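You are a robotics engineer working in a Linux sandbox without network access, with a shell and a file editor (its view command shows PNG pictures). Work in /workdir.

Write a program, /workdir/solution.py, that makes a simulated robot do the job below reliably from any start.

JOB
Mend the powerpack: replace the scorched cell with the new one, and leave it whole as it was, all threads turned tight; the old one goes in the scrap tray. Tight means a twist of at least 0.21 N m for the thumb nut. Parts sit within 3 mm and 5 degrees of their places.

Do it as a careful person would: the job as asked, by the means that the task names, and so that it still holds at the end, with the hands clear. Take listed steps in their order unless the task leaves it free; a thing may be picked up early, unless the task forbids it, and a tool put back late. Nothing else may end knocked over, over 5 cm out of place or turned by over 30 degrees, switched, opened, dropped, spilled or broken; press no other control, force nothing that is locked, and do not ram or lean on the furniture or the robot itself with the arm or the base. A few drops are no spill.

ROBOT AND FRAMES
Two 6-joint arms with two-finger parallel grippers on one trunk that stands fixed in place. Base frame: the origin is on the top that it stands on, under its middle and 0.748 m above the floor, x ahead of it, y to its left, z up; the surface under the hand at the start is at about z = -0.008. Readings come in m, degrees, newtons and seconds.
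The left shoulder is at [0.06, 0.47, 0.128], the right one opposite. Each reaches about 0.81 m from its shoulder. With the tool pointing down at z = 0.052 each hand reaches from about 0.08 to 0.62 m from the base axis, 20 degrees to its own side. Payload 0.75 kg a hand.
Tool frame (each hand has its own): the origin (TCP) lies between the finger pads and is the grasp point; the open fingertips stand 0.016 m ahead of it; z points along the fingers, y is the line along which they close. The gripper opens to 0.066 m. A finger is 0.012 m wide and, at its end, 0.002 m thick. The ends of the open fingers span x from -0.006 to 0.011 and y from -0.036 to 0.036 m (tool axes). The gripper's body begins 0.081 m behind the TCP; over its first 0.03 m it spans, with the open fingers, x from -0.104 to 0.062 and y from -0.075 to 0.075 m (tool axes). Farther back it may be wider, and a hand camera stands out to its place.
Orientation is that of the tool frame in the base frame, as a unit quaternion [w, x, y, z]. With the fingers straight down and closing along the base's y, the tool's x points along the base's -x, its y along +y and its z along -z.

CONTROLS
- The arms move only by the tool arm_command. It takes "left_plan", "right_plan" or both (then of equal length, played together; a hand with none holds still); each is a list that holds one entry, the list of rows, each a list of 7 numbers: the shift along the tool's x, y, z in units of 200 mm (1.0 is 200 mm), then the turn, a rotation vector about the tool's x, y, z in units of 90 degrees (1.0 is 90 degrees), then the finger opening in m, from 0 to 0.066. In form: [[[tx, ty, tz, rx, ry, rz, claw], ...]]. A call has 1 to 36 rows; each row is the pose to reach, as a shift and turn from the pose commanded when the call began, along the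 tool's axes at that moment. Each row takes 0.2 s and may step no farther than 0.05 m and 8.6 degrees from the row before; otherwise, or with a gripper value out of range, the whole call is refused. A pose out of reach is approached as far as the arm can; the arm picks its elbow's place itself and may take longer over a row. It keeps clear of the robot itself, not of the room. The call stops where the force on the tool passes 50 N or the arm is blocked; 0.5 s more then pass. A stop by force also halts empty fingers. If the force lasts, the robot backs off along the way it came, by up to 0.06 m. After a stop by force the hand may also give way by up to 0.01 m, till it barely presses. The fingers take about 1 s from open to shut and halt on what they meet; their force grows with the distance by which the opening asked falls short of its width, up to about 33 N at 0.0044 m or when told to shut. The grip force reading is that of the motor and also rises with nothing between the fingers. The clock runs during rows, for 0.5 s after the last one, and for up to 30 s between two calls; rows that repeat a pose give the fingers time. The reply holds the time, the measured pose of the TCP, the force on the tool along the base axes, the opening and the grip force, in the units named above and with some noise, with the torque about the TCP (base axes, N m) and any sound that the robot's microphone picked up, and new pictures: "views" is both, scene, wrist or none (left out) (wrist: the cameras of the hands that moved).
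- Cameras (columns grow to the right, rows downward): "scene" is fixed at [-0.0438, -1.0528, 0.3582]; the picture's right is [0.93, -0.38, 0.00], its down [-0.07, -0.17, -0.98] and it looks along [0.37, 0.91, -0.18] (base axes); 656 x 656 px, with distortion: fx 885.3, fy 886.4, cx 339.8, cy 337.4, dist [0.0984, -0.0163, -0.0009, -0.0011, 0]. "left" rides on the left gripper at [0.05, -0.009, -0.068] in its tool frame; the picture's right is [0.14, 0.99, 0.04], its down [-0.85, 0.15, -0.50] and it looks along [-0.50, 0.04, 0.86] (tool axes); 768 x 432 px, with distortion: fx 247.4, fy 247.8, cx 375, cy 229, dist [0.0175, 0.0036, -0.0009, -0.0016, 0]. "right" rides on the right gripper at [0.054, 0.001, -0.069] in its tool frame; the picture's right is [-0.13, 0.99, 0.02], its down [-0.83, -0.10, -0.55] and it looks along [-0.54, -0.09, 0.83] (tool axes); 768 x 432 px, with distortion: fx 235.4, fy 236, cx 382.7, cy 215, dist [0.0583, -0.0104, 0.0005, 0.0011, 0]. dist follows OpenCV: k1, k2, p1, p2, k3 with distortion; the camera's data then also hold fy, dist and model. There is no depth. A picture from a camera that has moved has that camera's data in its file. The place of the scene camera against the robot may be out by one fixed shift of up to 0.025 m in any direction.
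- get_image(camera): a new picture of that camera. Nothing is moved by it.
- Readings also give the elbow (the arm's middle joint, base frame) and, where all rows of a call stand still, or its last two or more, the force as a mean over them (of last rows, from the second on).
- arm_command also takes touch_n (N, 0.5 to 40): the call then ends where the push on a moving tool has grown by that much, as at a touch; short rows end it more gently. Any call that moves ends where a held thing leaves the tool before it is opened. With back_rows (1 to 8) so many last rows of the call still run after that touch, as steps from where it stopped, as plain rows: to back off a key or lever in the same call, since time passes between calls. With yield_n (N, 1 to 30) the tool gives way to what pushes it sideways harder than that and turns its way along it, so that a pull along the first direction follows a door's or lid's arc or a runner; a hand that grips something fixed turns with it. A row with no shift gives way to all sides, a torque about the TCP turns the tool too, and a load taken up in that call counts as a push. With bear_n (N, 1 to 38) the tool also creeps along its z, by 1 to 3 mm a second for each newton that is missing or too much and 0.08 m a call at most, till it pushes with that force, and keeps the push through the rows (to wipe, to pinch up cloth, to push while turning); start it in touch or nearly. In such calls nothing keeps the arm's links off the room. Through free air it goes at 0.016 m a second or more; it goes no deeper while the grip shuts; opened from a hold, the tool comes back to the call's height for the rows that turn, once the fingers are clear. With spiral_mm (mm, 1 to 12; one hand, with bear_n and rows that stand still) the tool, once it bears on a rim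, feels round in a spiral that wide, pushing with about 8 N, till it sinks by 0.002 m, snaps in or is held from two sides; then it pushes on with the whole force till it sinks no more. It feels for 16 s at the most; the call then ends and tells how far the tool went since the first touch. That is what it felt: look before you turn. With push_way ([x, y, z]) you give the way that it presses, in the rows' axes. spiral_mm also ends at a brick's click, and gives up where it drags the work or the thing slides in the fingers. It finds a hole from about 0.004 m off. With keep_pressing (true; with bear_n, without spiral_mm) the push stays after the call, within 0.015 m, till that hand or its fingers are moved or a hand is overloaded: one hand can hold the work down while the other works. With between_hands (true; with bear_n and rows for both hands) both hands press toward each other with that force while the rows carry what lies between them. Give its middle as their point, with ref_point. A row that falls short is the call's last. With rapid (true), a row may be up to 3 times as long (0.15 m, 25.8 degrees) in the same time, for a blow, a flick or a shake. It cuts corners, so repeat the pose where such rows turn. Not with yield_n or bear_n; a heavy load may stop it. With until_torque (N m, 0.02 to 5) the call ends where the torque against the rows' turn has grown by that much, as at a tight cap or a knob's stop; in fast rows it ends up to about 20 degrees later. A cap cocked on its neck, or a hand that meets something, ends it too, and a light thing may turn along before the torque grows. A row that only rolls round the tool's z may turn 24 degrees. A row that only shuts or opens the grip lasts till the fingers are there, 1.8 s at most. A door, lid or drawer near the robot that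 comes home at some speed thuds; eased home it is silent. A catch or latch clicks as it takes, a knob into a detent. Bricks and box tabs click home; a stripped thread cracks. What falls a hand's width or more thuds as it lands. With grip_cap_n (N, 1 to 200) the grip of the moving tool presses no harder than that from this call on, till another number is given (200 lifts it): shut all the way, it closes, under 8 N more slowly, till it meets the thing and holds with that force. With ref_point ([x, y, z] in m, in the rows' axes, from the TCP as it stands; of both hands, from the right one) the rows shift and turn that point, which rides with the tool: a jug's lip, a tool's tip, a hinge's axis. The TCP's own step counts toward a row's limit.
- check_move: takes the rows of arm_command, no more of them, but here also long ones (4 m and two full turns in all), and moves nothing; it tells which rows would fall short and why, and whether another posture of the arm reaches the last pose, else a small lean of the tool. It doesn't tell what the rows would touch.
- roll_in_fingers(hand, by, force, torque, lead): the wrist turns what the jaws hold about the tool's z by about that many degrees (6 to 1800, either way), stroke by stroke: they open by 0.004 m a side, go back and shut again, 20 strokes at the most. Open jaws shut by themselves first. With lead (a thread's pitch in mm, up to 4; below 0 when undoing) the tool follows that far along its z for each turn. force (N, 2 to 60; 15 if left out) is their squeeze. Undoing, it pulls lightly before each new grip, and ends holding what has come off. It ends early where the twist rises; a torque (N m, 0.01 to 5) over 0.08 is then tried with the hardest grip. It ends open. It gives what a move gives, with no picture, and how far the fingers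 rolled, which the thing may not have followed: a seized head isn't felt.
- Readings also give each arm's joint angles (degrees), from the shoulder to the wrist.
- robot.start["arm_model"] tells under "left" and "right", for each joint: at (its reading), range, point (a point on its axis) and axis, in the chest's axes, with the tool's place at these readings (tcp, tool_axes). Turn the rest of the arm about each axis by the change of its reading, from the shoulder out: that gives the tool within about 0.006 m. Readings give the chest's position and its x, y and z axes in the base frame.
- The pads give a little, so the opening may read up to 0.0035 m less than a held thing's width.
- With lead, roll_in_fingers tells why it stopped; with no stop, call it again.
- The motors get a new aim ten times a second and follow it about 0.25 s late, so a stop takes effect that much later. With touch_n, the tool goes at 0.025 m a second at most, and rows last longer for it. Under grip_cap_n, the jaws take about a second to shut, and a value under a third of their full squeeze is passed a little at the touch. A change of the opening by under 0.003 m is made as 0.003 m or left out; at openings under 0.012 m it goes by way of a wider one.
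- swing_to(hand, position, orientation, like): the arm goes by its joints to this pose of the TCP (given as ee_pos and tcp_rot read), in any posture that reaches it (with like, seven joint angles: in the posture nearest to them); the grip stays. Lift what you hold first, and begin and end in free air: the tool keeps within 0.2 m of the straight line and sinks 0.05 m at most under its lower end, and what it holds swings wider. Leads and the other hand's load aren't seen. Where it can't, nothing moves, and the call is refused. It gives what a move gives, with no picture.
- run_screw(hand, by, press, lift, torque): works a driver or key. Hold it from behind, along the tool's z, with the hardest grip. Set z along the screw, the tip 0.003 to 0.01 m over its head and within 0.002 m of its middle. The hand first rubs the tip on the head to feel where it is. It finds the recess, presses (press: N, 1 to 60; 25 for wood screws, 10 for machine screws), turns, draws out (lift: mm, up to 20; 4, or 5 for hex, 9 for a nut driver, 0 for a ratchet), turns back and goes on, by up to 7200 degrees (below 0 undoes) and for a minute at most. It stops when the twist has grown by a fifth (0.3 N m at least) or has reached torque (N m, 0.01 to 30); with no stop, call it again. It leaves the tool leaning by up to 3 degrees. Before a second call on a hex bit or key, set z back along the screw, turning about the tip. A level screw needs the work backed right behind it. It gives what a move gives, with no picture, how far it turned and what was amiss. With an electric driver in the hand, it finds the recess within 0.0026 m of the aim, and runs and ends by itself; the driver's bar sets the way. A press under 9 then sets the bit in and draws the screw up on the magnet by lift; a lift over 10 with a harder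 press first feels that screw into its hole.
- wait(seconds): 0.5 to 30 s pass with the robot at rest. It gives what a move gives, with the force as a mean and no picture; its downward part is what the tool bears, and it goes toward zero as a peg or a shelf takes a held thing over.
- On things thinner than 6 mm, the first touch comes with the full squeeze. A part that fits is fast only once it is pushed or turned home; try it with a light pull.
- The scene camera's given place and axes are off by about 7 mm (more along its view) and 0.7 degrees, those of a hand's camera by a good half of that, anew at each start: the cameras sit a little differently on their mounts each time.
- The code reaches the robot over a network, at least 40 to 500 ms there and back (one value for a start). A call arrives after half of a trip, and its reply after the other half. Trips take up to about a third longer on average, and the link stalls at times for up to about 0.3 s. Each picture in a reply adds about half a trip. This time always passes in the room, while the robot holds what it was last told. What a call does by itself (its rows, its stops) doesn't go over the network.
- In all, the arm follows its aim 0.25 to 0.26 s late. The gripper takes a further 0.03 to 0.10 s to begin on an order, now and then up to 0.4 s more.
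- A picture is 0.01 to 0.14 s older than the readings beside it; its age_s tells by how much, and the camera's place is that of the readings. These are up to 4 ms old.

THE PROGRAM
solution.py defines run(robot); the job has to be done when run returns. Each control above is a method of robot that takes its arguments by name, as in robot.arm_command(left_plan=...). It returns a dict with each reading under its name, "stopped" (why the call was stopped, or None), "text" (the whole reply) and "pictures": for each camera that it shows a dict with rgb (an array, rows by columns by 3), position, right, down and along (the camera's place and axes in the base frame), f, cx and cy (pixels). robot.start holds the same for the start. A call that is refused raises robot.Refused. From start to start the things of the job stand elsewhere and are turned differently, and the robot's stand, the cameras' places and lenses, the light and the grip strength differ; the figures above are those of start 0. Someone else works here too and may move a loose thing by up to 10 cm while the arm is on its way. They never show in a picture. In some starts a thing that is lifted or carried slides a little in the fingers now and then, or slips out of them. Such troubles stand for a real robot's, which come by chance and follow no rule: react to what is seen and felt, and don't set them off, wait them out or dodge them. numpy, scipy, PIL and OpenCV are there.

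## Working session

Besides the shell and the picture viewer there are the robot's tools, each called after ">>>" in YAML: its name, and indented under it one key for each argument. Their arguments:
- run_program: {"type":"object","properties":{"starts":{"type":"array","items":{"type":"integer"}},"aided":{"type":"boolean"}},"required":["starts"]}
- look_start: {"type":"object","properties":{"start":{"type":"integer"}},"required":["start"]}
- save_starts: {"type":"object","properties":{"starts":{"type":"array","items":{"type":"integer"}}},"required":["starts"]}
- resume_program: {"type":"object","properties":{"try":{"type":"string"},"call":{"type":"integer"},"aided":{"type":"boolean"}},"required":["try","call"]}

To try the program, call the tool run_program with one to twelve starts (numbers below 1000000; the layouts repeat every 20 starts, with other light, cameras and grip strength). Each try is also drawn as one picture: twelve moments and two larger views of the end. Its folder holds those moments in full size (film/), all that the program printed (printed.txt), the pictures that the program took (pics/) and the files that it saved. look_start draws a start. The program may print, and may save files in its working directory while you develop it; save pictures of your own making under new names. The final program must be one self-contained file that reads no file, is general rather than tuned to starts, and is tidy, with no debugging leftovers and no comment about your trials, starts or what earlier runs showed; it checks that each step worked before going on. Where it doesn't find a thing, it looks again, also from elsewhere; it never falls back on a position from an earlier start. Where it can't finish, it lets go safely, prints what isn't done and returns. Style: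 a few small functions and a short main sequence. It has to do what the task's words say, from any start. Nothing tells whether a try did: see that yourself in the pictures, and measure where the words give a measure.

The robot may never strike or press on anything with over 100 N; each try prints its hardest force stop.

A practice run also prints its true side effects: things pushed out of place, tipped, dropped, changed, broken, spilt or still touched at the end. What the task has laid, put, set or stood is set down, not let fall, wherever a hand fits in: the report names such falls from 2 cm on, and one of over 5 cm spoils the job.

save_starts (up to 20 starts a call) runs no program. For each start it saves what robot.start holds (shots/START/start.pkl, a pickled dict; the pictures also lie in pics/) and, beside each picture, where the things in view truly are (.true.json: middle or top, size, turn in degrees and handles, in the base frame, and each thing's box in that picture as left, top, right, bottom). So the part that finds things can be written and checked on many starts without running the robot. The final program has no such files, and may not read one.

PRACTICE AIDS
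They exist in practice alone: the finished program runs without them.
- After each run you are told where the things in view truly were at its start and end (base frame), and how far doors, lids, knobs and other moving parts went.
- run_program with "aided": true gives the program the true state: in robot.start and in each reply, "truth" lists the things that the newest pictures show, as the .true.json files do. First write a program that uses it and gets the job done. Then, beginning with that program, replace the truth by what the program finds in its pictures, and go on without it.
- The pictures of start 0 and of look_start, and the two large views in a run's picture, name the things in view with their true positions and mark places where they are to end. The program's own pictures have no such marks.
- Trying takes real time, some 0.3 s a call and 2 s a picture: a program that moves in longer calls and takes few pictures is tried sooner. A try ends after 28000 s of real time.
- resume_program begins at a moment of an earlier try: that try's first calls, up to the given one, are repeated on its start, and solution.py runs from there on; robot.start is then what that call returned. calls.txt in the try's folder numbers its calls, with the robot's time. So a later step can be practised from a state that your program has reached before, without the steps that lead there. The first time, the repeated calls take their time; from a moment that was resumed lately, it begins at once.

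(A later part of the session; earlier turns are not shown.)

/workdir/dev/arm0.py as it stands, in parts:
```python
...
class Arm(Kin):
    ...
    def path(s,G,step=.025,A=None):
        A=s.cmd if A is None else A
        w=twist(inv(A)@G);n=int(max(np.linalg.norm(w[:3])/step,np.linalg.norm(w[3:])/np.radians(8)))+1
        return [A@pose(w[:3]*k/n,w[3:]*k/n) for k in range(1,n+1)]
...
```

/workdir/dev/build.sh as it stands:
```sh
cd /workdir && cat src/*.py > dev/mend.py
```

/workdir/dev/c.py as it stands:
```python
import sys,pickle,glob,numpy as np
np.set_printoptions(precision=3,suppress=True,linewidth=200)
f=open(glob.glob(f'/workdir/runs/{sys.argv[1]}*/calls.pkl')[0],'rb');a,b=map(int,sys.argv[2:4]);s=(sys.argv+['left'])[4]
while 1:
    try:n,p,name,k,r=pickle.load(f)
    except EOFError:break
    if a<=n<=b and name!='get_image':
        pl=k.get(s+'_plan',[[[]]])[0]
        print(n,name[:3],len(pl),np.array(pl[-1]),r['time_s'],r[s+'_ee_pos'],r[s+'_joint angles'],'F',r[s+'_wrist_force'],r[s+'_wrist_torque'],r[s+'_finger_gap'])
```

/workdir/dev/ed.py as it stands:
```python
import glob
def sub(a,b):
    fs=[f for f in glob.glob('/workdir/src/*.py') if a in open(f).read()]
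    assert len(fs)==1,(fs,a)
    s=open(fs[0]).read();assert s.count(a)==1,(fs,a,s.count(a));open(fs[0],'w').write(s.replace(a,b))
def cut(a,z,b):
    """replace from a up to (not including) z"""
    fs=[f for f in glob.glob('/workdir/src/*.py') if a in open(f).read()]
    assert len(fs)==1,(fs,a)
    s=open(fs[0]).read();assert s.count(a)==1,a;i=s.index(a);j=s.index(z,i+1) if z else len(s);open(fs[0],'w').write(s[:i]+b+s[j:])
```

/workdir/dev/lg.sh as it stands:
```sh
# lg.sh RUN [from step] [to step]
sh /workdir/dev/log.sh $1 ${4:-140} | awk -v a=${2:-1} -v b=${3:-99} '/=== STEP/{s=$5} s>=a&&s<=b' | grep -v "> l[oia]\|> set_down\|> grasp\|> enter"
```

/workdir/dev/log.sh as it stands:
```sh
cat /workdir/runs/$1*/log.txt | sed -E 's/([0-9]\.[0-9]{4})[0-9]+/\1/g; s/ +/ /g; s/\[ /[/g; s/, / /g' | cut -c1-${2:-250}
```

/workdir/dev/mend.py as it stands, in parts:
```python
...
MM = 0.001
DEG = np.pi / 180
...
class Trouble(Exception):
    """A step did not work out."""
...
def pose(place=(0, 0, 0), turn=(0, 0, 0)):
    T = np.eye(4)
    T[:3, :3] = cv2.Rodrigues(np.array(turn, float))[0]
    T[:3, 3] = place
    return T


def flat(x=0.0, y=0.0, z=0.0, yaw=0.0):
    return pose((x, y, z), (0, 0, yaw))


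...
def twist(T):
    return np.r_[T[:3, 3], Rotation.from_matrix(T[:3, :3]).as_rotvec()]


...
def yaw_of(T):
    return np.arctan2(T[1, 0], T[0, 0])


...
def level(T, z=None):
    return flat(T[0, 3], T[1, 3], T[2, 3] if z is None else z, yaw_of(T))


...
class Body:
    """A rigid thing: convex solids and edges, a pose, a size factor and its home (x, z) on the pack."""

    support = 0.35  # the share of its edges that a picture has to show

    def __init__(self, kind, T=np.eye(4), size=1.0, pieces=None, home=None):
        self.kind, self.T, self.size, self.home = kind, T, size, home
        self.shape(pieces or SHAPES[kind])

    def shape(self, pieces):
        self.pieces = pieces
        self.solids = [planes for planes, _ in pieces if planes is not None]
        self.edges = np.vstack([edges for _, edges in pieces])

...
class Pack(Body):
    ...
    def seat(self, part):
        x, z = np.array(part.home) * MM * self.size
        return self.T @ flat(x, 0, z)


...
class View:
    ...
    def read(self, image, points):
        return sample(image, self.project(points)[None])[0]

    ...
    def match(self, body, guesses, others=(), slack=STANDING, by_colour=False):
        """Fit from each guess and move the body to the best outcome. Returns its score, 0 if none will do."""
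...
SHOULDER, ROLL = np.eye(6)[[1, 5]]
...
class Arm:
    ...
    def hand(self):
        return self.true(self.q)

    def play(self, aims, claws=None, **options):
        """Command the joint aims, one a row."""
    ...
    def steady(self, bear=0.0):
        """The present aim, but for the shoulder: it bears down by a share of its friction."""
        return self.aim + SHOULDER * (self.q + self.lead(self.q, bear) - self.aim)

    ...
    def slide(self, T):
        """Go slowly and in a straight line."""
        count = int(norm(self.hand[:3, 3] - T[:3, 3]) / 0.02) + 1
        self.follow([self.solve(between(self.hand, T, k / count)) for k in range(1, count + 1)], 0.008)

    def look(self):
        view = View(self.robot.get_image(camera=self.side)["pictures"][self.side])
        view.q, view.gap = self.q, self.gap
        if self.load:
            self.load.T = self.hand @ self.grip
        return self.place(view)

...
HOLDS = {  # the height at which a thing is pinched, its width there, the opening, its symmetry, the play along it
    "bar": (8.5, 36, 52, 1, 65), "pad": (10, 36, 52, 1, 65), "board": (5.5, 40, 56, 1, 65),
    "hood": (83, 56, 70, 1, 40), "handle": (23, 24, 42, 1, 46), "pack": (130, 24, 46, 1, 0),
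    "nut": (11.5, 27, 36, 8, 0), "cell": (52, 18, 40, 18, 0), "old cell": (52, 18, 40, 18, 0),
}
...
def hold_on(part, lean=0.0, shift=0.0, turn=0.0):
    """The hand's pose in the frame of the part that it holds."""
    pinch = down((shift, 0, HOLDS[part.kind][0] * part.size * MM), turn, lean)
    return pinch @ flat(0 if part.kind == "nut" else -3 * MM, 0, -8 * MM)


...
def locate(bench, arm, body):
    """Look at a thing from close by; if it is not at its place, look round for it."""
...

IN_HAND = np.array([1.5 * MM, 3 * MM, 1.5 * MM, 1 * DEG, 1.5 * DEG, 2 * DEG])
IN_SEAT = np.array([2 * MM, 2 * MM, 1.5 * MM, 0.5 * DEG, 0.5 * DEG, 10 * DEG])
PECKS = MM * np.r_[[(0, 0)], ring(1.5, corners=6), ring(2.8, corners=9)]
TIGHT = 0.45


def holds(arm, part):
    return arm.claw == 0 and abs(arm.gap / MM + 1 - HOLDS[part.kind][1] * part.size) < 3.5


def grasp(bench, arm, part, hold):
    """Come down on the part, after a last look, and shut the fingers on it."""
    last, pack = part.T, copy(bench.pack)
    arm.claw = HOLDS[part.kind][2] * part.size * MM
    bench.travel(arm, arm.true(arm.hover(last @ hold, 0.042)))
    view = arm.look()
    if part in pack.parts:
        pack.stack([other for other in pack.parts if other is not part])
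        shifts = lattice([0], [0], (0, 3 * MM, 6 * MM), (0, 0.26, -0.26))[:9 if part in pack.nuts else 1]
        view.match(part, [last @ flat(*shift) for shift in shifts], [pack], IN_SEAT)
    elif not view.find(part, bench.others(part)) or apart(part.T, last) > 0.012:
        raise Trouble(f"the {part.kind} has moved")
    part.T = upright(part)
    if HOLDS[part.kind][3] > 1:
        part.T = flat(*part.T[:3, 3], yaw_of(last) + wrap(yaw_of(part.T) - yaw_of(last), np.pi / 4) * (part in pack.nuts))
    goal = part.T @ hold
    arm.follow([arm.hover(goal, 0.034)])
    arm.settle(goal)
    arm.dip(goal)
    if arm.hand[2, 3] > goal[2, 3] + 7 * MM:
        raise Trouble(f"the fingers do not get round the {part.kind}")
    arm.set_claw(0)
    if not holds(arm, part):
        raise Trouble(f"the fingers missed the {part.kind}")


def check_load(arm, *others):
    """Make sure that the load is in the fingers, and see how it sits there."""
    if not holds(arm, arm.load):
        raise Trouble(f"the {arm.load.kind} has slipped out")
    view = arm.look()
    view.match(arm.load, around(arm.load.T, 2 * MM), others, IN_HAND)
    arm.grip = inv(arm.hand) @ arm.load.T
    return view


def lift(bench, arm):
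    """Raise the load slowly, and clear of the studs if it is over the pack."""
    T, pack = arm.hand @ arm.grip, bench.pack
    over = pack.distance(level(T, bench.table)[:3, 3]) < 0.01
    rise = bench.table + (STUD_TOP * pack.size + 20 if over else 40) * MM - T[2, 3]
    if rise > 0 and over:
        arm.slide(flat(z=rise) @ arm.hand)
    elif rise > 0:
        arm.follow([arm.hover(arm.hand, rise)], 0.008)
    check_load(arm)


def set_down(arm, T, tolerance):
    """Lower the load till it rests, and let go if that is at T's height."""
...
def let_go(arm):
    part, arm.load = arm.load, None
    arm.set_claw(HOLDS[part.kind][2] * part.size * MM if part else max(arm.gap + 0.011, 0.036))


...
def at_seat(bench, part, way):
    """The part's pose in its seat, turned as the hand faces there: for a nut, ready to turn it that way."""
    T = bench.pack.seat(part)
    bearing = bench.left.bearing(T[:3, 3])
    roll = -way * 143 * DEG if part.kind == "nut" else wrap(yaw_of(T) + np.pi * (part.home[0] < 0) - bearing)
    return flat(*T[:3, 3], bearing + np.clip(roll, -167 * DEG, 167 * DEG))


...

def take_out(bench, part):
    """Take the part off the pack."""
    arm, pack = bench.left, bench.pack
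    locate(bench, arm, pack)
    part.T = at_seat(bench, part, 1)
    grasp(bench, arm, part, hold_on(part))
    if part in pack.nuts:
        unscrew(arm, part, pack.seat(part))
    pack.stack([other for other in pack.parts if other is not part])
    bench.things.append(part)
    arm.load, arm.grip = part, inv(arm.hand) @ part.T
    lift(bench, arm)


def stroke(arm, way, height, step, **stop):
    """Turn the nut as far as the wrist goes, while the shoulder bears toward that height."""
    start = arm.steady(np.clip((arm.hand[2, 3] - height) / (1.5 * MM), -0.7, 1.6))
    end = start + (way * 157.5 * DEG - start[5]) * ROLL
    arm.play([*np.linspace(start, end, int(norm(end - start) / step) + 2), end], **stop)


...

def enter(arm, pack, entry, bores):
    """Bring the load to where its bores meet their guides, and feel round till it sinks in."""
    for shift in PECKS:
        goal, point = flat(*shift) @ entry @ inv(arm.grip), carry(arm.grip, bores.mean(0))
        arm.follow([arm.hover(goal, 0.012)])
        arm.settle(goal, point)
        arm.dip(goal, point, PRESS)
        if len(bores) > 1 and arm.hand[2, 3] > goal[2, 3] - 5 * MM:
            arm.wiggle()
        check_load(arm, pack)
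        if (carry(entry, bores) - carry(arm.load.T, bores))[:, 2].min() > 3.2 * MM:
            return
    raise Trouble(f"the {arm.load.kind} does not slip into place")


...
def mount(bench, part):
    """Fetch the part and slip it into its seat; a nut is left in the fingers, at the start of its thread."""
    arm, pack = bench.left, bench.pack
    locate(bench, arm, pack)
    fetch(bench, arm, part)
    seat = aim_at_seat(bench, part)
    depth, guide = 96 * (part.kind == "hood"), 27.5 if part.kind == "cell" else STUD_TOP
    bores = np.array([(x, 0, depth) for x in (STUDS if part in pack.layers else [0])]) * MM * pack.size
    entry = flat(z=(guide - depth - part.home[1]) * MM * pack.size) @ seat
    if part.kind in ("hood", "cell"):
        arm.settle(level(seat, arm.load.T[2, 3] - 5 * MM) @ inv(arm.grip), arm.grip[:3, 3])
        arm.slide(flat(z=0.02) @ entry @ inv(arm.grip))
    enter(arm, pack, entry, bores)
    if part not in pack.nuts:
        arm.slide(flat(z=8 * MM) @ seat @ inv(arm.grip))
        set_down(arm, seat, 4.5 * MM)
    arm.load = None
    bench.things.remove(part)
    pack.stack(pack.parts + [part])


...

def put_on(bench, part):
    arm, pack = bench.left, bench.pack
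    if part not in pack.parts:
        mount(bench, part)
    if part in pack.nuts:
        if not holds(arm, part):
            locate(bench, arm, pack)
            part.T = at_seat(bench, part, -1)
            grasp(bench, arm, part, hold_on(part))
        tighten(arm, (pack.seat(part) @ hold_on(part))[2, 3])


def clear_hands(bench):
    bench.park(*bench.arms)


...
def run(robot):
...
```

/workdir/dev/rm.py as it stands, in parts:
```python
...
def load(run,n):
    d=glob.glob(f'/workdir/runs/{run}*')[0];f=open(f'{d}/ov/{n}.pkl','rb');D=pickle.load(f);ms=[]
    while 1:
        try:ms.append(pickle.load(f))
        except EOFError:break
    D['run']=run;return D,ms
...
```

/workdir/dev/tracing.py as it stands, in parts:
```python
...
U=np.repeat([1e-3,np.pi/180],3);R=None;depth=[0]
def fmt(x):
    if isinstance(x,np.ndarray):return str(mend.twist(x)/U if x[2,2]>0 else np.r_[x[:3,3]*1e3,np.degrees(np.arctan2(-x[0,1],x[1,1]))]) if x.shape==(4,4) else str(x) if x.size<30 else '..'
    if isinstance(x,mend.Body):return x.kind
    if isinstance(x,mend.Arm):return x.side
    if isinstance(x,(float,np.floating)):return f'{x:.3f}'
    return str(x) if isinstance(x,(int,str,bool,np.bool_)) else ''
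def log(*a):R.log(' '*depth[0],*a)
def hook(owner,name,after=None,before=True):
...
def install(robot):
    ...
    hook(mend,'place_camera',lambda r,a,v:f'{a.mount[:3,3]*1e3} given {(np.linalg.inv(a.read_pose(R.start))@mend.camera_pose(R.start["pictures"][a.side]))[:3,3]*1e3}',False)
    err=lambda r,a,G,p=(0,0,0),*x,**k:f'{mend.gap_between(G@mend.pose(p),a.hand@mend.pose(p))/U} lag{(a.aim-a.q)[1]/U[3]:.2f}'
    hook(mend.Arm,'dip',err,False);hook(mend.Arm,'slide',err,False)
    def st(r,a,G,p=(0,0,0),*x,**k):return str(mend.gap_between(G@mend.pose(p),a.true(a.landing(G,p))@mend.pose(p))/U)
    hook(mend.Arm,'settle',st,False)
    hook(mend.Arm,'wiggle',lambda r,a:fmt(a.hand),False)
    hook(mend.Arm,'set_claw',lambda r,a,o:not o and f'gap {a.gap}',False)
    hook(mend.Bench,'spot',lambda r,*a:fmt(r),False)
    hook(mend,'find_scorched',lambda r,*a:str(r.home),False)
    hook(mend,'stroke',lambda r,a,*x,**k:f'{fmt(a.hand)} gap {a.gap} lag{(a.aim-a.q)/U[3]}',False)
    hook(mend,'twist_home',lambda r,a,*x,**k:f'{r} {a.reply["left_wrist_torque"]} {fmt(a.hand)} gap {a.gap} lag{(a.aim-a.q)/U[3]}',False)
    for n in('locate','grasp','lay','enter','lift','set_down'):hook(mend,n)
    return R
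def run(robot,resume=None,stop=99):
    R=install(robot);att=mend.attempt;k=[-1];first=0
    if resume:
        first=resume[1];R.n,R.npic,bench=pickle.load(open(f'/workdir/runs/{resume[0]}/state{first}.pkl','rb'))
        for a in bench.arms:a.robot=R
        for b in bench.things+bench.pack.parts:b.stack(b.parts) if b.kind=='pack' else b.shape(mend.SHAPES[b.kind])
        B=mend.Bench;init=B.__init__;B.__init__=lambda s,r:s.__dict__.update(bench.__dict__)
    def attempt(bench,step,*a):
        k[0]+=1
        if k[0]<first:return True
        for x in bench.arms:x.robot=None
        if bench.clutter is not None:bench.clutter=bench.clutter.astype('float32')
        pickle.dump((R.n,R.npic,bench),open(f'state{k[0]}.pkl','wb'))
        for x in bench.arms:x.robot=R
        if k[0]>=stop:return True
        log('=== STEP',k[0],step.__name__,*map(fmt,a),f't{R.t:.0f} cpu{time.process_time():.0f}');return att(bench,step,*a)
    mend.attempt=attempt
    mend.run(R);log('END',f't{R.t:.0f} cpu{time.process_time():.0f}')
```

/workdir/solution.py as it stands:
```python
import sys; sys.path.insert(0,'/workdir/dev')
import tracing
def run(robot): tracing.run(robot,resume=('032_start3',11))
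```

```bash
cd /workdir/dev; python - <<'E'
from ed import *
sub('''IN_HAND = np.array([1.5 * MM, 3 * MM, 1.5 * MM, 1 * DEG, 1.5 * DEG, 2 * DEG])
''','')
sub('''TIGHT = 0.45
''','''STROKE = 315 * DEG
TIGHT, SNUG = 0.36, 0.27  # twists as the wrist reads them, with its own friction
''')
cut('''def check_load(arm, *others):''','''def lift(''','''def check_load(arm, *others):
    """Make sure that the load is in the fingers, and see how it sits there; they centre and square it."""
    part = arm.load
    if not holds(arm, part):
        raise Trouble(f"the {part.kind} has slipped out")
    square = pose(turn=np.cross(arm.grip[:3, 1], (0, np.sign(arm.grip[1, 1]), 0))) @ arm.grip
    arm.grip = flat(y=-square[1, 3]) @ square
    view, lengthwise = arm.look(), 0.15 * MM if HOLDS[part.kind][4] else 2 * MM
    view.match(part, [flat(z=-drop * MM) @ part.T for drop in (0, 3, 6)], others,
               np.array([lengthwise, 0.3 * MM, 2 * MM, 0.5 * DEG, 1.5 * DEG, 0.3 * DEG]))
    arm.grip = inv(arm.hand) @ part.T
    return view


''')
cut('''def stroke(''','''def enter(''','''def stroke(arm, nut, turn, height):
    """Turn the nut that far, or as far as the wrist goes, the shoulder bearing toward that height."""
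    if np.sign(turn) * arm.aim[5] > STROKE / 2 - 3 * DEG:
        regrip(arm, np.sign(turn))
    if not holds(arm, nut):
        raise Trouble("the nut has left the fingers")
    start = arm.steady(np.clip((arm.hand[2, 3] - height) / (1.5 * MM), -0.7, 1.6))
    turn = np.clip(start[5] + turn, -STROKE / 2, STROKE / 2) - start[5]
    aims = np.linspace(start, start + turn * ROLL, int(abs(turn) / (23 * DEG)) + 2)
    nut.free += turn
    arm.play([*aims[1:], aims[-1], aims[-1]])
    return arm.reply[arm.side + "_wrist_torque"][2]


def regrip(arm, way):
    """Open, roll back by whole flats of the nut, and shut again."""
    back = list(np.linspace(arm.steady(), arm.steady() - way * STROKE * ROLL, 15))
    arm.play(back[:1] * 2 + back + back[-1:] * 2, [0, 0] + [arm.gap + 0.01] * 16 + [0])


def unscrew(arm, nut, seat):
    """Turn the gripped nut off its thread, the hand rising with it."""
    top = (seat @ hold_on(nut))[2, 3] + 7.5 * MM * nut.size
    for _ in range(6):
        stroke(arm, nut, 5 * DEG, arm.hand[2, 3])
    for height in np.minimum(arm.hand[2, 3] + 0.9 * MM * np.arange(1, 11), top):
        stroke(arm, nut, STROKE, height)
    nut.T = flat(*arm.hand[:2, 3], seat[2, 3] + 7.5 * MM * nut.size, yaw_of(arm.hand) + np.pi)


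def tighten(arm, nut):
    """Screw the gripped nut down: by whole strokes while it is sure to run free, then feeling the twist.

    A twist that stays snug and grows no more means that the pack has begun to turn along.
    """
    height, twists = arm.hand[2, 3], [0]
    while min(twists[-2:]) < TIGHT and min(twists[-6:]) < SNUG:
        if nut.free < -9 * STROKE or min(twists[-14:]) > 0.15:
            raise Trouble("the nut does not come tight")
        twists.append(stroke(arm, nut, -5 * DEG if twists[-1] > 0.15 else -max(nut.free, 22 * DEG), height))
    let_go(arm)


''')
sub('''        self.kind, self.T, self.size, self.home = kind, T, size, home
''','''        self.kind, self.T, self.size, self.home = kind, T, size, home
''')
sub('''    support = 0.35  # the share of its edges that a picture has to show
''','''    support = 0.35  # the share of its edges that a picture has to show
    free = 0.0  # how far a nut is sure to turn before it bears
''')
sub('''    """Fetch the part and slip it into its seat; a nut is left in the fingers, at the start of its thread."""''','''    """Fetch the part and slip it into its seat; a nut is started on its thread."""''')
sub('''    if part not in pack.nuts:
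        arm.slide(flat(z=8 * MM) @ seat @ inv(arm.grip))
        set_down(arm, seat, 4.5 * MM)
    arm.load = None
''','''    if part in pack.nuts:
        part.free = 6 * STROKE
        stroke(arm, part, -STROKE, seat[2, 3])
        let_go(arm)
    else:
        arm.slide(flat(z=8 * MM) @ seat @ inv(arm.grip))
        set_down(arm, seat, 4.5 * MM)
''')
cut('''def take_out(''','''    if part in pack.nuts:
        unscrew''','''def grasp_in_seat(bench, part, way):
    locate(bench, bench.left, bench.pack)
    part.T = at_seat(bench, part, way)
    grasp(bench, bench.left, part, hold_on(part))


def take_out(bench, part):
    """Take the part off the pack."""
    arm, pack = bench.left, bench.pack
    grasp_in_seat(bench, part, 1)
''')
cut('''def put_on(''','''def clear_hands''','''def put_on(bench, part):
    if part not in bench.pack.parts:
        mount(bench, part)
    if part in bench.pack.nuts:
        grasp_in_seat(bench, part, -1)
        tighten(bench.left, part)


''')
sub('''    goal = part.T @ hold
''','''    goal = level(part.T, min(part.T[2, 3], last[2, 3] + 2 * MM)) @ hold
''')
sub('"nut": (11.5, 27','"nut": (10.5, 27')
sub('flat(0 if part.kind == "nut" else -3 * MM, 0, -8 * MM)','flat((-1 if part.kind == "nut" else -3) * MM, 0, -8 * MM)')
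E
python - <<'E'
s=open('/workdir/dev/tracing.py').read()
s=s.replace("""lambda r,a,*x,**k:f'{fmt(a.hand)} gap {a.gap} lag{(a.aim-a.q)/U[3]}',False)
    hook(mend,'twist_home'""","""lambda r,a,n,t,*x,**k:f'{t/U[3]:.0f} tq {r} free {n.free/U[3]:.0f} {fmt(a.hand)} gap {a.gap} lag{(a.aim-a.q)[[1,5]]/U[3]}',False)
    hook(mend,'twist_home'""")
s=s.replace("""    hook(mend,'find_scorched'""","""    def cl(r,a,*x):
        G=a.grip@mend.flat(z=mend.HOLDS[a.load.kind][0]*a.load.size/1e3);return f'x{G[0,3]*1e3:.1f} z{G[2,3]*1e3:.1f} pitch{G[0,2]/U[3]:.1f}'
    hook(mend,'check_load',cl,False)
    hook(mend,'find_scorched'""")
s=s.replace("str(x) if x.size<30 else '..'","str(x) if x.ndim==1 else '..'")
open('/workdir/dev/tracing.py','w').write(s)
E
cat sv.py | head -20
cat > go.sh <<'E'
# go.sh [RUN STEP] [stop] : write the dev solution; env SKIP=list of steps to skip
sh /workdir/dev/build.sh; cd /workdir; S=/workdir/snap/$(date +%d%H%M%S); mkdir -p $S; cp dev/mend.py dev/tracing.py $S
A=""; if [ -n "$2" ]; then D=$(basename $(ls -d runs/$1* | head -1)); A=",resume=('$D',$2)"; [ -n "$3" ] && A="$A,stop=$3"; grep "STEP $2 " runs/$D/log.txt; fi
printf "import sys; sys.path[:0]=['$S','/workdir/dev']\nimport tracing\ndef run(robot): tracing.run(robot$A,skip=[$SKIP])\n" > solution.py
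E
sed -i 's/def run(robot,resume=None,stop=99):/def run(robot,resume=None,stop=99,skip=()):/; s/if k\[0\]<first:return True/if k[0]<first or k[0] in skip:return True/' tracing.py
SKIP="4,5,6,7,8,9,10,11,12,13,14,15" sh go.sh; cat ../solution.py
```

```text
import glob,pickle,cv2,numpy as np
np.set_printoptions(precision=3,suppress=True,linewidth=190)
def survey(i):
    st,out=pickle.load(open(sorted(glob.glob(f'/workdir/runs/02[45]_start{20+i}/survey.pkl'))[-1],'rb'))
    T={}
    for t in st['truth']+[t for o in out for t in o[4]]:T[t['name']]=t
    return st,out,T
def montage(ims,cols,w=384,path='/tmp/a.png'):
    ims=[np.dstack([i]*3) if i.ndim==2 else i for i in ims]
    ims=[cv2.resize(np.clip(i,0,255).astype('uint8'),(w,w*ims[0].shape[0]//ims[0].shape[1]),interpolation=cv2.INTER_AREA) for i in ims]
    while len(ims)%cols:ims.append(ims[0]*0)
    cv2.imwrite(path,np.vstack([np.hstack(ims[k:k+cols]) for k in range(0,len(ims),cols)])[:,:,::-1])
def draw(im,v,b,col=(0,255,0),others=()):
    p,_=b.outline(v.eye,3/v.focal[0]);p=b.world(p);p=p[v.shows(p,[b,*others])]
    for x,y in v.project(p):im[int(round(y)),int(round(x))]=col;im[int(round(y))+1,int(round(x))]=col
import sys; sys.path[:0]=['/workdir/snap/04135544','/workdir/dev']
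import tracing
def run(robot): tracing.run(robot,skip=[4,5,6,7,8,9,10,11,12,13,14,15])
```

>>> run_program:
  starts: [41]
  aided: true

```text
start 41: the program ran to its end; ended at 382 s after 165 calls; force stops 0; side effects: pack nut1 is still touched; picture: runs/036_start41/film.png
truly, at the start (base frame, m): powerpack base middle [0.177, 0.019, 0.059], turned -90.0 degrees; cell middle [0.354, -0.132, 0.026], turned -136.0 degrees; pack hood middle [0.177, 0.019, 0.053], turned -90.0 degrees; carrying handle middle [0.177, 0.019, 0.122], turned -90.0 degrees; thumb nut middle [0.176, 0.11, 0.123], turned -88.0 degrees; thumb nut middle [0.177, -0.072, 0.122], turned 115.0 degrees; pack scrap top [0.336, 0.028, -0.004], turned -36.0 degrees; scrap tray middle [0.336, 0.028, 0.006], turned -36.0 degrees; leaflet middle [0.562, 0.119, 0.135], turned -80.0 degrees; mug middle [0.096, -0.243, 0.04], turned 159.0 degrees
truly, at the end (base frame, m): powerpack base middle [0.179, 0.08, 0.059], turned -89.0 degrees; cell middle [0.354, -0.132, 0.026], turned -136.0 degrees; pack hood middle [0.179, 0.08, 0.054], turned -89.0 degrees; carrying handle middle [0.18, 0.08, 0.122], turned -89.0 degrees; thumb nut middle [0.177, 0.171, 0.123], turned -87.0 degrees; thumb nut middle [0.181, -0.011, 0.123], turned -96.0 degrees; scrap tray middle [0.336, 0.028, 0.006], turned -36.0 degrees; mug middle [0.096, -0.243, 0.04], turned 159.0 degrees; leaflet middle [0.562, 0.119, 0.135], turned -80.0 degrees
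take off nut: row 1 steps farther than a row can; nothing moved
take off nut: row 1 steps farther than a row can; nothing moved
take off nut: row 1 steps farther than a row can; nothing moved
take off nut: row 1 steps farther than a row can; nothing moved
take off nut: row 1 steps farther than a row can; nothing moved
Not done: take off nut, take off nut, take off handle, take off hood, take off board, take off pad, take off bar, scrap old cell, fit new cell, put on bar, put on pad, put on board, put on hood, put on handle, put on nut, put on nut, put pack back, clear hands
```

```bash
cd /workdir/dev; python - <<'E'
from ed import *
sub("arm.play([*aims[1:], aims[-1], aims[-1]])","arm.play([*aims, aims[-1]])")
E
sh lg.sh 036 1 2 | head -30; SKIP="4,5,6,7,8,9,10,11,12,13,14,15" sh go.sh 036 2
```

```text
[64 p29] === STEP 1 bring_pack_into_reach t142 cpu44
[66 p30] match pack 0.71 c0.69 d [1.7 0.1 -0.1 0. 0.6 0.1] err[9.4 3.7 1.3] tilt0
[68 p31] match pack 0.71 c0.60 d [-1.9 0.2 -0.7 0.1 -0.2 -0. ] err[9.4 4.1 0.5] tilt0
[70 p31] settle [-0.3 0.4 0. 0.1 -0.1 -0.1]
[72 p31] dip [0. -0.2 0.3 -0. -0.2 -0.2] lag-0.13
[73 p31] set_claw gap 0.0238
[74 p31] slide [-1.4 -1.1 -7.3 0.7 0.4 -0.2] lag-3.14
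[75 p31] dip [-0.6 -1. -0.1 0.7 0.2 -0.4] lag-0.61
[78 p32] match pack 0.69 c0.68 d [2.9 -1.9 0.2 -0.5 0.3 -0.1] err[7.4 3.4 1.5] tilt0
[78 p32] === STEP 2 take_off nut t204 cpu49
[78 p32] spot [360. 515. -6.7 0. 0. 0. ]
[80 p33] match pack 0.69 c0.61 d [-2.8 -1.3 -0. -0.5 -0.1 -0.1] err[7.2 5.4 1.3] tilt0
[82 p34] match nut 0.74 c1.00 d [-0.6 -0. 2.8 0.2 -0.2 -2. ] err[11. 5.5 3.8] tilt0
[83 p34] settle [-0.6 0.3 -0. -0.1 -0. 0.1]
[86 p34] dip [-0.9 -0.5 -4.2 0.5 0.2 -0.1] lag-0.38
[87 p34] set_claw gap 0.0266
[88 p34] stroke 5 tq -0.06 free 5 [186.8 -27.1 131.3 143.8] gap 0.0266 lag[-1.5 0.4]
[89 p34] stroke 5 tq -0.04 free 10 [186.8 -27.2 131.3 149.1] gap 0.0266 lag[-1.4 0.2]
[90 p34] stroke 5 tq -0.03 free 15 [186.7 -27. 131.3 153.9] gap 0.0266 lag[-1.5 0.3]
[91 p34] stroke 5 tq -0.05 free 20 [186.7 -27. 131.3 158.8] gap 0.0266 lag[-1.5 0.5]
[92 p34] stroke 5 tq -0.02 free 25 [186.7 -27.2 131.3 164. ] gap 0.0266 lag[-1.5 0.3]
[93 p34] stroke 5 tq -0.01 free 30 [186.6 -27.1 131.3 168.7] gap 0.0266 lag[-1.5 0.5]
[94 p34] REFUSED arm_command row 1 steps farther than a row can; nothing moved
[95 p34] spot [360. 515. -6.7 0. 0. 0. ]
[97 p35] match pack 0.67 c0.60 d [-7. -0.8 0.3 -0.9 0.3 0.1] err[6.4 3.5 1.6] tilt0
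[99 p36] match nut 0.70 c1.00 d [1.5 -1.7 2.4 0. -0.2 -18.3] err[10.7 5.4 3.8] tilt0
[102 p36] settle [-0. -0. 0. 0.1 -0.1 -0. ]
[105 p36] dip [-0. -1.4 -0.6 -0.1 -0. -0. ] lag-0.17
[106 p36] set_claw gap 0.0266
[107 p36] stroke 5 tq -0.03 free 305 [188.7 -19. 134.5 128. ] gap 0.0266 lag[-1.5 0.4]
[78 p32]  === STEP 2 take_off nut t204 cpu49
```

```bash
cd /workdir/dev; cat shapefit.py | head -50; python - <<'E'
from rm import *
D,ms=load('036',34)
for t in D['truth']:print({k:v for k,v in t.items() if k not in('box','handles')})
E
```

```text
from vis0 import *
def refine(make,par,obs,iters=6,reach=3,sigma=(.02,.02,.02,.1,.1,.1,1e-6),verbose=True):
    """obs: list of [view,T,size,others,extra]; make(par,extra)->pieces"""
    names=list(par)
    for it in range(iters):
        A=np.eye(len(names))*.3;g=np.zeros(len(names));sc=[]
        for o in obs:
            v,T,S,others,ex=o
            b=Body(make(par,ex),T,S);s,H=fit(v,b,others,sigma=sigma,reaches=(reach+1,reach));o[1]=b.T
            if H is None:continue
            sc.append(s)
            P,D,n,at,w,r,G=b.last;Q=P*S
            Jp=np.c_[G,np.cross(Q,G)];Js=[]
            for k in names:
                E=Body(make({**par,k:par[k]+.01},ex),T).edges[b.k]
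                Js.append((((E[:,:3]+(E[:,3:6]-E[:,:3])*b.fr[:,None])-P)*S*G).sum(1)/.01)
            Js=np.array(Js).T
            Hp=Jp.T@(Jp*w[:,None])+np.diag(1/np.square(sigma[:6]));C=Js.T@(Jp*w[:,None])
            A+=Js.T@(Js*w[:,None])-C@np.linalg.solve(Hp,C.T);g+=Js.T@(w*r)-C@np.linalg.solve(Hp,Jp.T@(w*r))
        d=np.linalg.solve(A,g)
        for k,x in zip(names,d):par[k]+=x*1.3
    sd=np.sqrt(np.diag(inv(A)))
    if verbose:print('score',np.mean(sc).round(3),' '.join(f'{k}={par[k]:.2f}({e:.2f})' for k,e in zip(names,sd)))
    return par
{'name': 'powerpack base', 'centre': [0.177, 0.058, 0.059], 'size': [0.227, 0.074, 0.134], 'yaw': -90.0, 'tilt': 0, 'foot_top_z': [-0.008, 0.126]}
{'name': 'cell', 'centre': [0.354, -0.132, 0.026], 'size': [0.019, 0.019, 0.067], 'yaw': -136.0, 'tilt': 0, 'foot_top_z': [-0.008, 0.059]}
{'name': 'pack hood', 'centre': [0.176, 0.059, 0.053], 'size': [0.219, 0.058, 0.102], 'yaw': -90.0, 'tilt': 0, 'foot_top_z': [0.002, 0.105]}
{'name': 'carrying handle', 'centre': [0.177, 0.059, 0.122], 'size': [0.215, 0.025, 0.035], 'yaw': -90.0, 'tilt': 0, 'foot_top_z': [0.105, 0.14]}
{'name': 'thumb nut', 'centre': [0.176, 0.149, 0.123], 'size': [0.03, 0.03, 0.018], 'yaw': -88.0, 'tilt': 0, 'foot_top_z': [0.114, 0.131]}
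{'name': 'thumb nut', 'centre': [0.177, -0.033, 0.122], 'size': [0.03, 0.03, 0.018], 'yaw': 115.0, 'tilt': 0, 'foot_top_z': [0.113, 0.131]}
{'name': 'pack scrap', 'top': [0.336, 0.028, -0.004], 'size': [0.13, 0.091], 'yaw': -36.0}
{'name': 'scrap tray', 'centre': [0.336, 0.028, 0.006], 'size': [0.136, 0.097, 0.029], 'yaw': -36.0, 'tilt': 0, 'foot_top_z': [-0.008, 0.021]}
{'name': 'mug', 'centre': [0.096, -0.243, 0.04], 'size': [0.116, 0.078, 0.095], 'yaw': 159.0, 'tilt': 0, 'foot_top_z': [-0.008, 0.087]}
{'name': 'leaflet', 'centre': [0.562, 0.119, 0.135], 'size': [0.454, 0.208, 0.287], 'yaw': -80.0, 'tilt': 0, 'foot_top_z': [-0.008, 0.279]}
```

>>> resume_program:
  try: "036_start41"
  call: 78
  aided: true

```text
start 41: the program ran to its end; ended at 969 s after 285 calls; force stops 0; side effects: none; picture: runs/037_start41/film.png
truly, at the start (base frame, m): powerpack base middle [0.177, 0.019, 0.059], turned -90.0 degrees; cell middle [0.354, -0.132, 0.026], turned -136.0 degrees; pack hood middle [0.177, 0.019, 0.053], turned -90.0 degrees; carrying handle middle [0.177, 0.019, 0.122], turned -90.0 degrees; thumb nut middle [0.176, 0.11, 0.123], turned -88.0 degrees; thumb nut middle [0.177, -0.072, 0.122], turned 115.0 degrees; pack scrap top [0.336, 0.028, -0.004], turned -36.0 degrees; scrap tray middle [0.336, 0.028, 0.006], turned -36.0 degrees; leaflet middle [0.562, 0.119, 0.135], turned -80.0 degrees; mug middle [0.096, -0.243, 0.04], turned 159.0 degrees
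truly, at the end (base frame, m): powerpack base middle [0.173, 0.021, 0.059], turned -90.0 degrees; cell middle [0.354, -0.132, 0.026], turned -136.0 degrees; pack hood middle [0.173, 0.021, 0.053], turned -91.0 degrees; carrying handle middle [0.173, 0.02, 0.122], turned -90.0 degrees; thumb nut middle [0.173, 0.112, 0.122], turned 128.0 degrees; thumb nut middle [0.172, -0.07, 0.122], turned 11.0 degrees; pack scrap top [0.339, 0.025, -0.004], turned -35.0 degrees; mug middle [0.096, -0.243, 0.04], turned 159.0 degrees
```

```bash
cd /workdir; sh dev/lg.sh 037 2 99 110 | grep -v "stroke 315\|stroke -22 tq 0.0\|settle\|set_claw"
```

```text
[78 p32] === STEP 2 take_off nut t0 cpu0
[78 p32] spot [360. 515. -6.7 0. 0. 0. ]
[80 p33] match pack 0.69 c0.61 d [-3.2 -1.1 0. -0.5 -0.1 -0.1] err[7.4 5.8 1.4] tilt0
[82 p34] match nut 0.74 c1.00 d [-0.9 -0.1 2.8 0.1 -0.1 -2.7] err[11.5 5.8 3.9] tilt0
[86 p34] dip [0.1 0.1 -0.5 0.1 -0.1 -0. ] lag-0.24
[88 p34] stroke 5 tq -0.04 free 5 [187.9 -26.6 134.4 143.1] gap 0.0266 lag[-1.5 0.5]
[89 p34] stroke 5 tq -0.1 free 10 [187.8 -26.6 134.4 148. ] gap 0.0266 lag[-1.5 0.7]
[90 p34] stroke 5 tq -0.05 free 15 [187.7 -26.5 134.4 153.2] gap 0.0266 lag[-1.5 0.5]
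[91 p34] stroke 5 tq 0.0 free 20 [187.8 -26.4 134.4 158.4] gap 0.0266 lag[-1.5 0.2]
[92 p34] stroke 5 tq -0.03 free 25 [187.6 -26.3 134.4 163.2] gap 0.0266 lag[-1.5 0.5]
[93 p34] stroke 5 tq 0.01 free 30 [187.7 -26.3 134.5 168.3] gap 0.0266 lag[-1.5 0.4]
[113 p34] slide [0.1 -1. 6.5 -0.5 -0.1 0.3] lag-0.75
[114 p35] match nut 0.51 c1.00 d [-0.5 0.1 0.3 0.2 -0.8 -0.2] err[11. 6. 1.7] tilt1
[114 p35] check_load x0.5 z9.2 pitch1.5
[116 p36] match nut 0.52 c0.71 d [0.4 0.1 -0.6 0. -0.4 -0.1] err[0.4 10.5 1.9] tilt7
[116 p36] check_load x0.2 z9.8 pitch1.8
[118 p36] dip [-1.4 -0.7 -1.5 -0.1 0.6 -0.2] lag0.76
[119 p36] === STEP 3 take_off nut t336 cpu3
[119 p36] spot [300. 515. -6.7 0. 0. 0. ]
[121 p37] match pack 0.66 c0.61 d [1. -2.2 0.3 -0.5 0.8 0.4] err[7.5 4.1 1.7] tilt0
[123 p38] match nut 0.78 c1.00 d [1.5 -2.5 2.7 0.1 -0.3 13.5] err[7.1 4.9 3.1] tilt0
[129 p38] dip [-0.3 -0.6 -1. -0.4 -0. 0.2] lag0.06
[131 p38] stroke 5 tq -0.12 free 5 [180.6 154.7 134.1 166.5] gap 0.0266 lag[-0.9 0.1]
[132 p38] stroke 5 tq -0.05 free 10 [180.6 154.6 134.1 171.3] gap 0.0266 lag[-0.9 0.2]
[133 p38] stroke 5 tq -0.08 free 15 [180.5 154.5 134.2 176.6] gap 0.0266 lag[-0.8 -0.1]
[134 p38] stroke 5 tq -0.12 free 20 [180.4 154.4 134.2 -178.7] gap 0.0266 lag[-0.9 0.2]
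[135 p38] stroke 5 tq -0.08 free 25 [180.4 154.5 134.1 -173.9] gap 0.0266 lag[-0.8 0.4]
[136 p38] stroke 5 tq -0.1 free 30 [180.4 154.4 134.2 -168.9] gap 0.0266 lag[-0.8 0.4]
[156 p38] slide [-0.3 0.6 -0.5 -0. 0.1 0.1] lag-1.59
[157 p39] match nut 0.50 c1.00 d [-0.6 0.1 0.1 0.1 -0.6 -0. ] err[7.2 5.2 2.5] tilt1
[157 p39] check_load x0.6 z7.0 pitch1.8
[159 p40] match nut 0.58 c0.71 d [0.6 0.2 -0.9 0.1 -0.1 0. ] err[1.1 9.5 3.1] tilt8
[159 p40] check_load x-0.0 z7.9 pitch1.9
[161 p40] dip [-1.6 0.9 -1.4 0.1 0.3 0.1] lag0.93
[162 p40] === STEP 16 put_on nut t480 cpu5
[164 p41] match pack 0.74 c0.78 d [-2.3 -1.6 0.4 -0.5 -0.1 0.8] err[7.2 4.5 1.7] tilt0
[166 p42] match nut 0.73 c1.00 d [-1.4 -0.3 1.3 -0. -0.2 -1. ] err[-1.1 8.7 2.6] tilt0
[168 p43] match nut 0.74 c1.00 d [0.2 -0. -1. -0. -0.3 1. ] err[-0.9 8.6 1.6] tilt0
[176 p43] dip [-0.2 0.4 -0.2 -0.1 -0.7 0.1] lag0.19
[179 p44] match nut 0.59 c0.67 d [0.9 0.2 -1.7 0.1 -0.9 -0. ] err[0.9 9.3 3.4] tilt9
[179 p44] check_load x-0.5 z9.6 pitch0.4
[181 p45] match nut 0.49 c1.00 d [-0.4 0.1 0.7 0.2 0. -0. ] err[7.2 5.9 2.3] tilt1
[181 p45] check_load x-0.1 z8.9 pitch0.3
[181 p45] match pack 0.62 c0.34 d [-0.8 0.2 -1.3 -0. -0. 0.1] err[8.7 5.5 0.4] tilt0
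[186 p45] dip [-0.7 0.1 -4.7 0.8 0.3 0.1] lag0.41
[187 p46] match nut 0.54 c1.00 d [0. 0.1 0. 0.2 -0.2 -0. ] err[7. 5.3 1.3] tilt0
[187 p46] check_load x-0.0 z8.9 pitch0.5
[188 p46] stroke -315 tq 0.03 free 1587 [181. 154.3 139.8 131.2] gap 0.0266 lag[0.2 -0.4]
[191 p47] match pack 0.67 c0.71 d [2.5 -1.3 -0.3 -0.5 0.8 -0.2] err[7.6 3.9 1. ] tilt0
[194 p48] match nut 0.00 c1.00 d [0. 0. 0. 0. 0. 0.] err[7.1 1.8 -5.3] tilt0
[203 p48] dip [-0.7 0.1 0.3 -0.2 -0.4 -0.1] lag0.17
[205 p48] stroke -1587 tq 0.08 free 1284 [179.4 151.3 132.3 130.7] gap 0.0281 lag[-0.9 -0.2]
[207 p48] stroke -1284 tq 0.03 free 969 [179.2 151.6 132.2 130.9] gap 0.0281 lag[-1.3 -0.5]
[209 p48] stroke -969 tq 0.02 free 654 [179.5 152.6 132.1 131. ] gap 0.0281 lag[-1.3 -0.5]
[211 p48] stroke -654 tq 0.08 free 339 [179.4 152.9 132.1 131.1] gap 0.0281 lag[-1.4 -0.7]
[213 p48] stroke -339 tq 0.04 free 24 [179.3 152.6 132.2 130.7] gap 0.0281 lag[-1.3 -0.2]
[215 p48] stroke -24 tq 0.06 free 0 [179.7 152.9 131.6 62.3] gap 0.0281 lag[-1.4 -0.4]
[217 p48] stroke -22 tq 0.1 free -44 [179.7 152.9 131.5 18.5] gap 0.0281 lag[-1.5 -0.7]
[221 p48] stroke -22 tq 0.11 free -132 [179.6 152.8 131.5 -69.6] gap 0.0281 lag[-1.5 -0.5]
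[240 p48] stroke -22 tq 0.13 free -511 [179.6 153.2 131.8 -133.8] gap 0.0277 lag[-1.5 -0.7]
[242 p48] stroke -22 tq 0.12 free -555 [179.6 153.2 131.8 -178.1] gap 0.0277 lag[-1.4 -0.4]
[245 p48] stroke -22 tq 0.14 free -606 [180. 153.3 131.8 130.7] gap 0.0274 lag[-1.5 -0.2]
[247 p48] stroke -22 tq 0.31 free -628 [180.1 153. 131.8 64.6] gap 0.0277 lag[-1.5 -1.2]
[248 p48] stroke -5 tq 0.29 free -633 [180.6 153.1 131.7 59.8] gap 0.0277 lag[-1.5 -1.3]
[249 p48] stroke -5 tq 0.28 free -638 [180.6 153. 131.8 54.8] gap 0.0277 lag[-1.4 -1.3]
[250 p48] stroke -5 tq 0.24 free -643 [180.9 153.1 131.8 49.6] gap 0.0277 lag[-1.5 -1. ]
[251 p48] stroke -5 tq 0.26 free -648 [180.8 153. 131.8 44.9] gap 0.0277 lag[-1.4 -1.2]
[252 p48] stroke -5 tq 0.2 free -653 [180.8 152.8 131.8 39.7] gap 0.0277 lag[-1.4 -1. ]
[253 p48] stroke -5 tq 0.35 free -658 [180.8 152.8 131.8 34.9] gap 0.0277 lag[-1.5 -1.2]
[254 p48] stroke -5 tq 0.44 free -663 [180.8 152.8 131.8 30.8] gap 0.0277 lag[-1.5 -2.1]
[255 p48] stroke -5 tq 0.57 free -668 [180.9 152.8 131.8 25.8] gap 0.0277 lag[-1.5 -2. ]
[256 p48] === STEP 17 put_on nut t702 cpu10
[258 p49] match pack 0.68 c0.67 d [-11.7 -46.8 -0.1 -0.3 0.1 -30.2] err[6.7 1.7 1.2] tilt0
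[260 p50] match pack 0.64 c0.51 d [-3.3 -1.1 0.5 -0.3 0.3 0.1] err[7.9 4.8 1.8] tilt0
[262 p51] match nut 0.73 c1.00 d [-1.2 -0.3 1. -0. -0.1 -4.5] err[-1.8 9.9 2.3] tilt0
[264 p52] match nut 0.74 c1.00 d [0.4 0.5 -1.1 -0. -0.3 0.8] err[-1.4 10.3 1.2] tilt0
[272 p52] dip [0.1 -0.1 0.1 -0.5 -0.3 0.1] lag0.02
[275 p53] match nut 0.62 c0.74 d [0.1 0.2 -1.7 0.1 -1. -0.1] err[1.1 11. 1.8] tilt7
[275 p53] check_load x-0.0 z9.8 pitch1.0
[277 p54] match nut 0.63 c1.00 d [-0.2 0.2 0.5 0.1 0. -0. ] err[10.3 3.6 1.4] tilt2
[277 p54] check_load x0.2 z9.3 pitch0.9
[277 p54] match pack 0.71 c0.82 d [-0.3 0.1 -1.6 -0.1 -0.2 0. ] err[8.5 3.9 0.2] tilt0
[280 p54] dip [-0.2 0.9 -5.2 0.9 -0. -0.2] lag0.28
[281 p55] match nut 0.67 c1.00 d [-0.3 0.1 0.6 0.1 -0.2 -0. ] err[10.6 3.4 1.3] tilt0
[281 p55] check_load x0.5 z8.7 pitch1.1
[282 p55] stroke -315 tq 0.05 free 1587 [97.6 -7.7 139.7 114.8] gap 0.0266 lag[0.2 -0.2]
[285 p56] match pack 0.65 c0.61 d [-0.7 -0.8 1. -0.3 0.3 0.2] err[8.6 5.2 2.3] tilt0
[288 p57] match nut 0.70 c1.00 d [-0.2 0.1 6.8 -0.1 -0. 12.1] err[9.8 3.5 2.8] tilt0
[294 p57] dip [-0.4 1.1 0.8 0. 0.1 -0.1] lag0.16
[296 p57] stroke -1587 tq 0.1 free 1272 [97.6 -5.6 136. 115. ] gap 0.0266 lag[-1.4 -0.5]
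[298 p57] stroke -1272 tq 0.03 free 957 [98.3 -5.8 135.2 114.8] gap 0.0266 lag[-1.9 -0.2]
[300 p57] stroke -957 tq 0.05 free 642 [98.4 -5.3 135.3 114.8] gap 0.0266 lag[-2. -0.2]
[302 p57] stroke -642 tq 0.02 free 327 [98.7 -5.2 134.6 115.1] gap 0.0266 lag[-2.1 -0.5]
[304 p57] stroke -327 tq 0.09 free 12 [98.6 -4.8 135.2 115. ] gap 0.0266 lag[-2.1 -0.4]
[310 p57] stroke -22 tq 0.1 free -98 [98.5 -5.3 135.1 -40.2] gap 0.0266 lag[-2.1 -0.3]
[335 p57] stroke -22 tq 0.11 free -611 [98.6 -5.4 135.1 122.1] gap 0.0266 lag[-2.1 -0.5]
[336 p57] stroke -22 tq 0.15 free -618 [98.5 -5.4 135.1 115.2] gap 0.0266 lag[-2.1 -0.6]
[338 p57] stroke -22 tq 0.21 free -640 [98.5 -5.5 135.5 48.6] gap 0.0266 lag[-2.1 -1. ]
[339 p57] stroke -5 tq 0.38 free -645 [98.8 -5.5 135.6 44.2] gap 0.0266 lag[-2.1 -1.5]
[340 p57] stroke -5 tq 0.31 free -650 [98.9 -5.4 135.6 38.8] gap 0.0266 lag[-2.1 -1.2]
[341 p57] stroke -5 tq 0.29 free -655 [98.7 -5.3 135.6 33.9] gap 0.0266 lag[-2.1 -1.3]
[342 p57] stroke -5 tq 0.27 free -660 [98.4 -5.1 135.6 28.9] gap 0.0266 lag[-2.1 -1.3]
[343 p57] stroke -5 tq 0.28 free -665 [98.3 -5.1 135.6 23.8] gap 0.0266 lag[-2.1 -1.3]
[344 p57] stroke -5 tq 0.37 free -670 [97.9 -4.7 135.3 19.3] gap 0.0266 lag[-2.1 -1.8]
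[345 p57] === STEP 18 put_pack_back t915 cpu17
[347 p58] match pack 0.58 c0.74 d [9.8 45.4 0.2 0.1 0. -30.9] err[9.6 4.6 1.5] tilt0
[349 p59] match pack 0.67 c0.67 d [0.9 -0.8 -0.4 -0.3 0.9 -0. ] err[8.1 5. 0.9] tilt0
[351 p60] match pack 0.56 c0.55 d [-2.8 -0.7 0.5 -0.2 -0.2 -0.1] err[8.6 5.4 1.3] tilt0
[354 p60] dip [-0.2 0.9 6.6 -1. -0.4 0.1] lag0.37
[357 p60] slide [-2.5 1.5 -7.8 1.4 0.6 -0.4] lag-1.10
[359 p60] dip [-3.2 1.2 6.9 1.3 -0.4 -0.3] lag0.88
[362 p61] match pack 0.71 c0.62 d [-1. -4.2 0.3 -0.3 0.1 -0.8] err[9. 4.3 1.6] tilt0
[362 p61] === STEP 19 clear_hands t960 cpu22
[363 p61] END t968 cpu23
```

```bash
cd /workdir; tail -12 runs/023_start0/solution.py | cut -c1-260; cat dev/aims.py; cd dev; python c.py 023 43 50 | cut -c1-200
```

```text
        else:raise Trouble('miss')
        a.slide(flat(z=-.002)@H,pace=.008);log(' home',gap_between(H,a.hand)/U)
        poise(min(OPEN,(WIDE[k]+10)*MM));a.slide(flat(z=.05)@H);a.claw=OPEN
    G=a.hand;err=lambda:gap_between(G,a.hand)/U;r6=np.eye(6)[5]*a.inward
    def step(d):
        a.play([a.aim+r6*d*DEG]*3);look();log(round((a.aim-a.q)[5]/DEG,2),a.reply['left_wrist_torque'][2],round(a.q[5]/DEG,2),a.gap,err()[:3],[t[1:] for t in tr('nut','base')[:2]]);return abs((a.aim-a.q)[5])/DEG
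    a.play([a.poised()]*3+[a.poised()-r6*x*DEG for x in np.linspace(0,315,15)],[0,0]+[.036]*16);a.set_claw(0)
    for k in range(30):
        if step(10)>1.5:break
    for k in range(5):step(2)
    t=a.aim.copy();t[1]=a.q[1]+6*DEG;t[2]+=1.1*DEG;a.play(list(np.linspace(a.aim,t,6)));log('press',err(),a.reply['left_wrist_force'])
    for k in range(12):step(2)
# reconstruct joint aims and readings of a run: aims.py RUN STEP a b
import sys
from sv import *
from mend import *
d=glob.glob(f'/workdir/runs/{sys.argv[1]}*')[0];n0,_,B=pickle.load(open(f'{d}/state{sys.argv[2]}.pkl','rb'));a,b=map(int,sys.argv[3:5])
A=B.left;f=open(d+'/calls.pkl','rb');np.set_printoptions(precision=2)
def ik(T,q):
    q=q.copy()
    for _ in range(20):
        now,J=A.forward(q);s=np.linalg.solve(J.T@J+1e-8*np.eye(6),J.T@gap_between(now,T));q+=s
    return q
while 1:
    try:n,p,name,k,r=pickle.load(f)
    except EOFError:break
    if n<=n0 or name=='get_image':continue
    if n>b:break
    if name=='swing_to':A.aim=A.q
    elif 'left_plan' in k:
        O=A.forward(A.aim)[0]
        for row in k['left_plan'][0]:
            s=np.array(row[:6])*np.repeat([.2,np.pi/2],3);A.aim=ik(O@pose(s[:3],s[3:]),A.aim)
    A.note(r)
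    if n>=a:print(n,len(k.get('left_plan',[[]])[0]),'aim',A.aim/DEG,'lag',(A.aim-A.q)/DEG,A.hand[:3,3]*1e3)
43 arm 3 [-0.     0.    -0.     0.     0.     0.022  0.   ] 1311.1 [0.3462, 0.2163, 0.1291] [42.5, 8.5, 0.0, 98.4, -1.9, 75.3, -9.3] F [-0.2, 0.7, -2.7] [-0.21, -0.51, 0.58] 0.0258
45 arm 6 [ 0.031 -0.015  0.262  0.019  0.089  0.003  0.   ] 1313.4 [0.3463, 0.2163, 0.129] [42.5, 8.7, 0.0, 98.1, -1.9, 75.8, -10.2] F [-0.7, -0.4, -0.1] [0.32, -0.18, 0.04] 0.0258
46 arm 3 [ 0.     0.    -0.    -0.     0.     0.022  0.   ] 1314.7 [0.3463, 0.2163, 0.129] [42.5, 8.7, 0.0, 98.1, -1.9, 75.8, -10.4] F [2.2, -4.5, 3.1] [0.21, -0.05, 0.4] 0.0258
48 arm 3 [-0.     0.     0.    -0.    -0.     0.022  0.   ] 1316.0 [0.3464, 0.2163, 0.129] [42.5, 8.7, 0.0, 98.1, -1.9, 75.8, -11.7] F [-0.8, -1.9, 2.2] [0.29, -0.18, 0.64] 0.0258
50 arm 3 [-0.     0.     0.     0.    -0.     0.022  0.   ] 1317.4 [0.3464, 0.2163, 0.129] [42.4, 8.7, 0.0, 98.1, -1.9, 75.8, -13.4] F [2.7, -3.9, 3.3] [0.28, -0.2, 0.71] 0.0258
```

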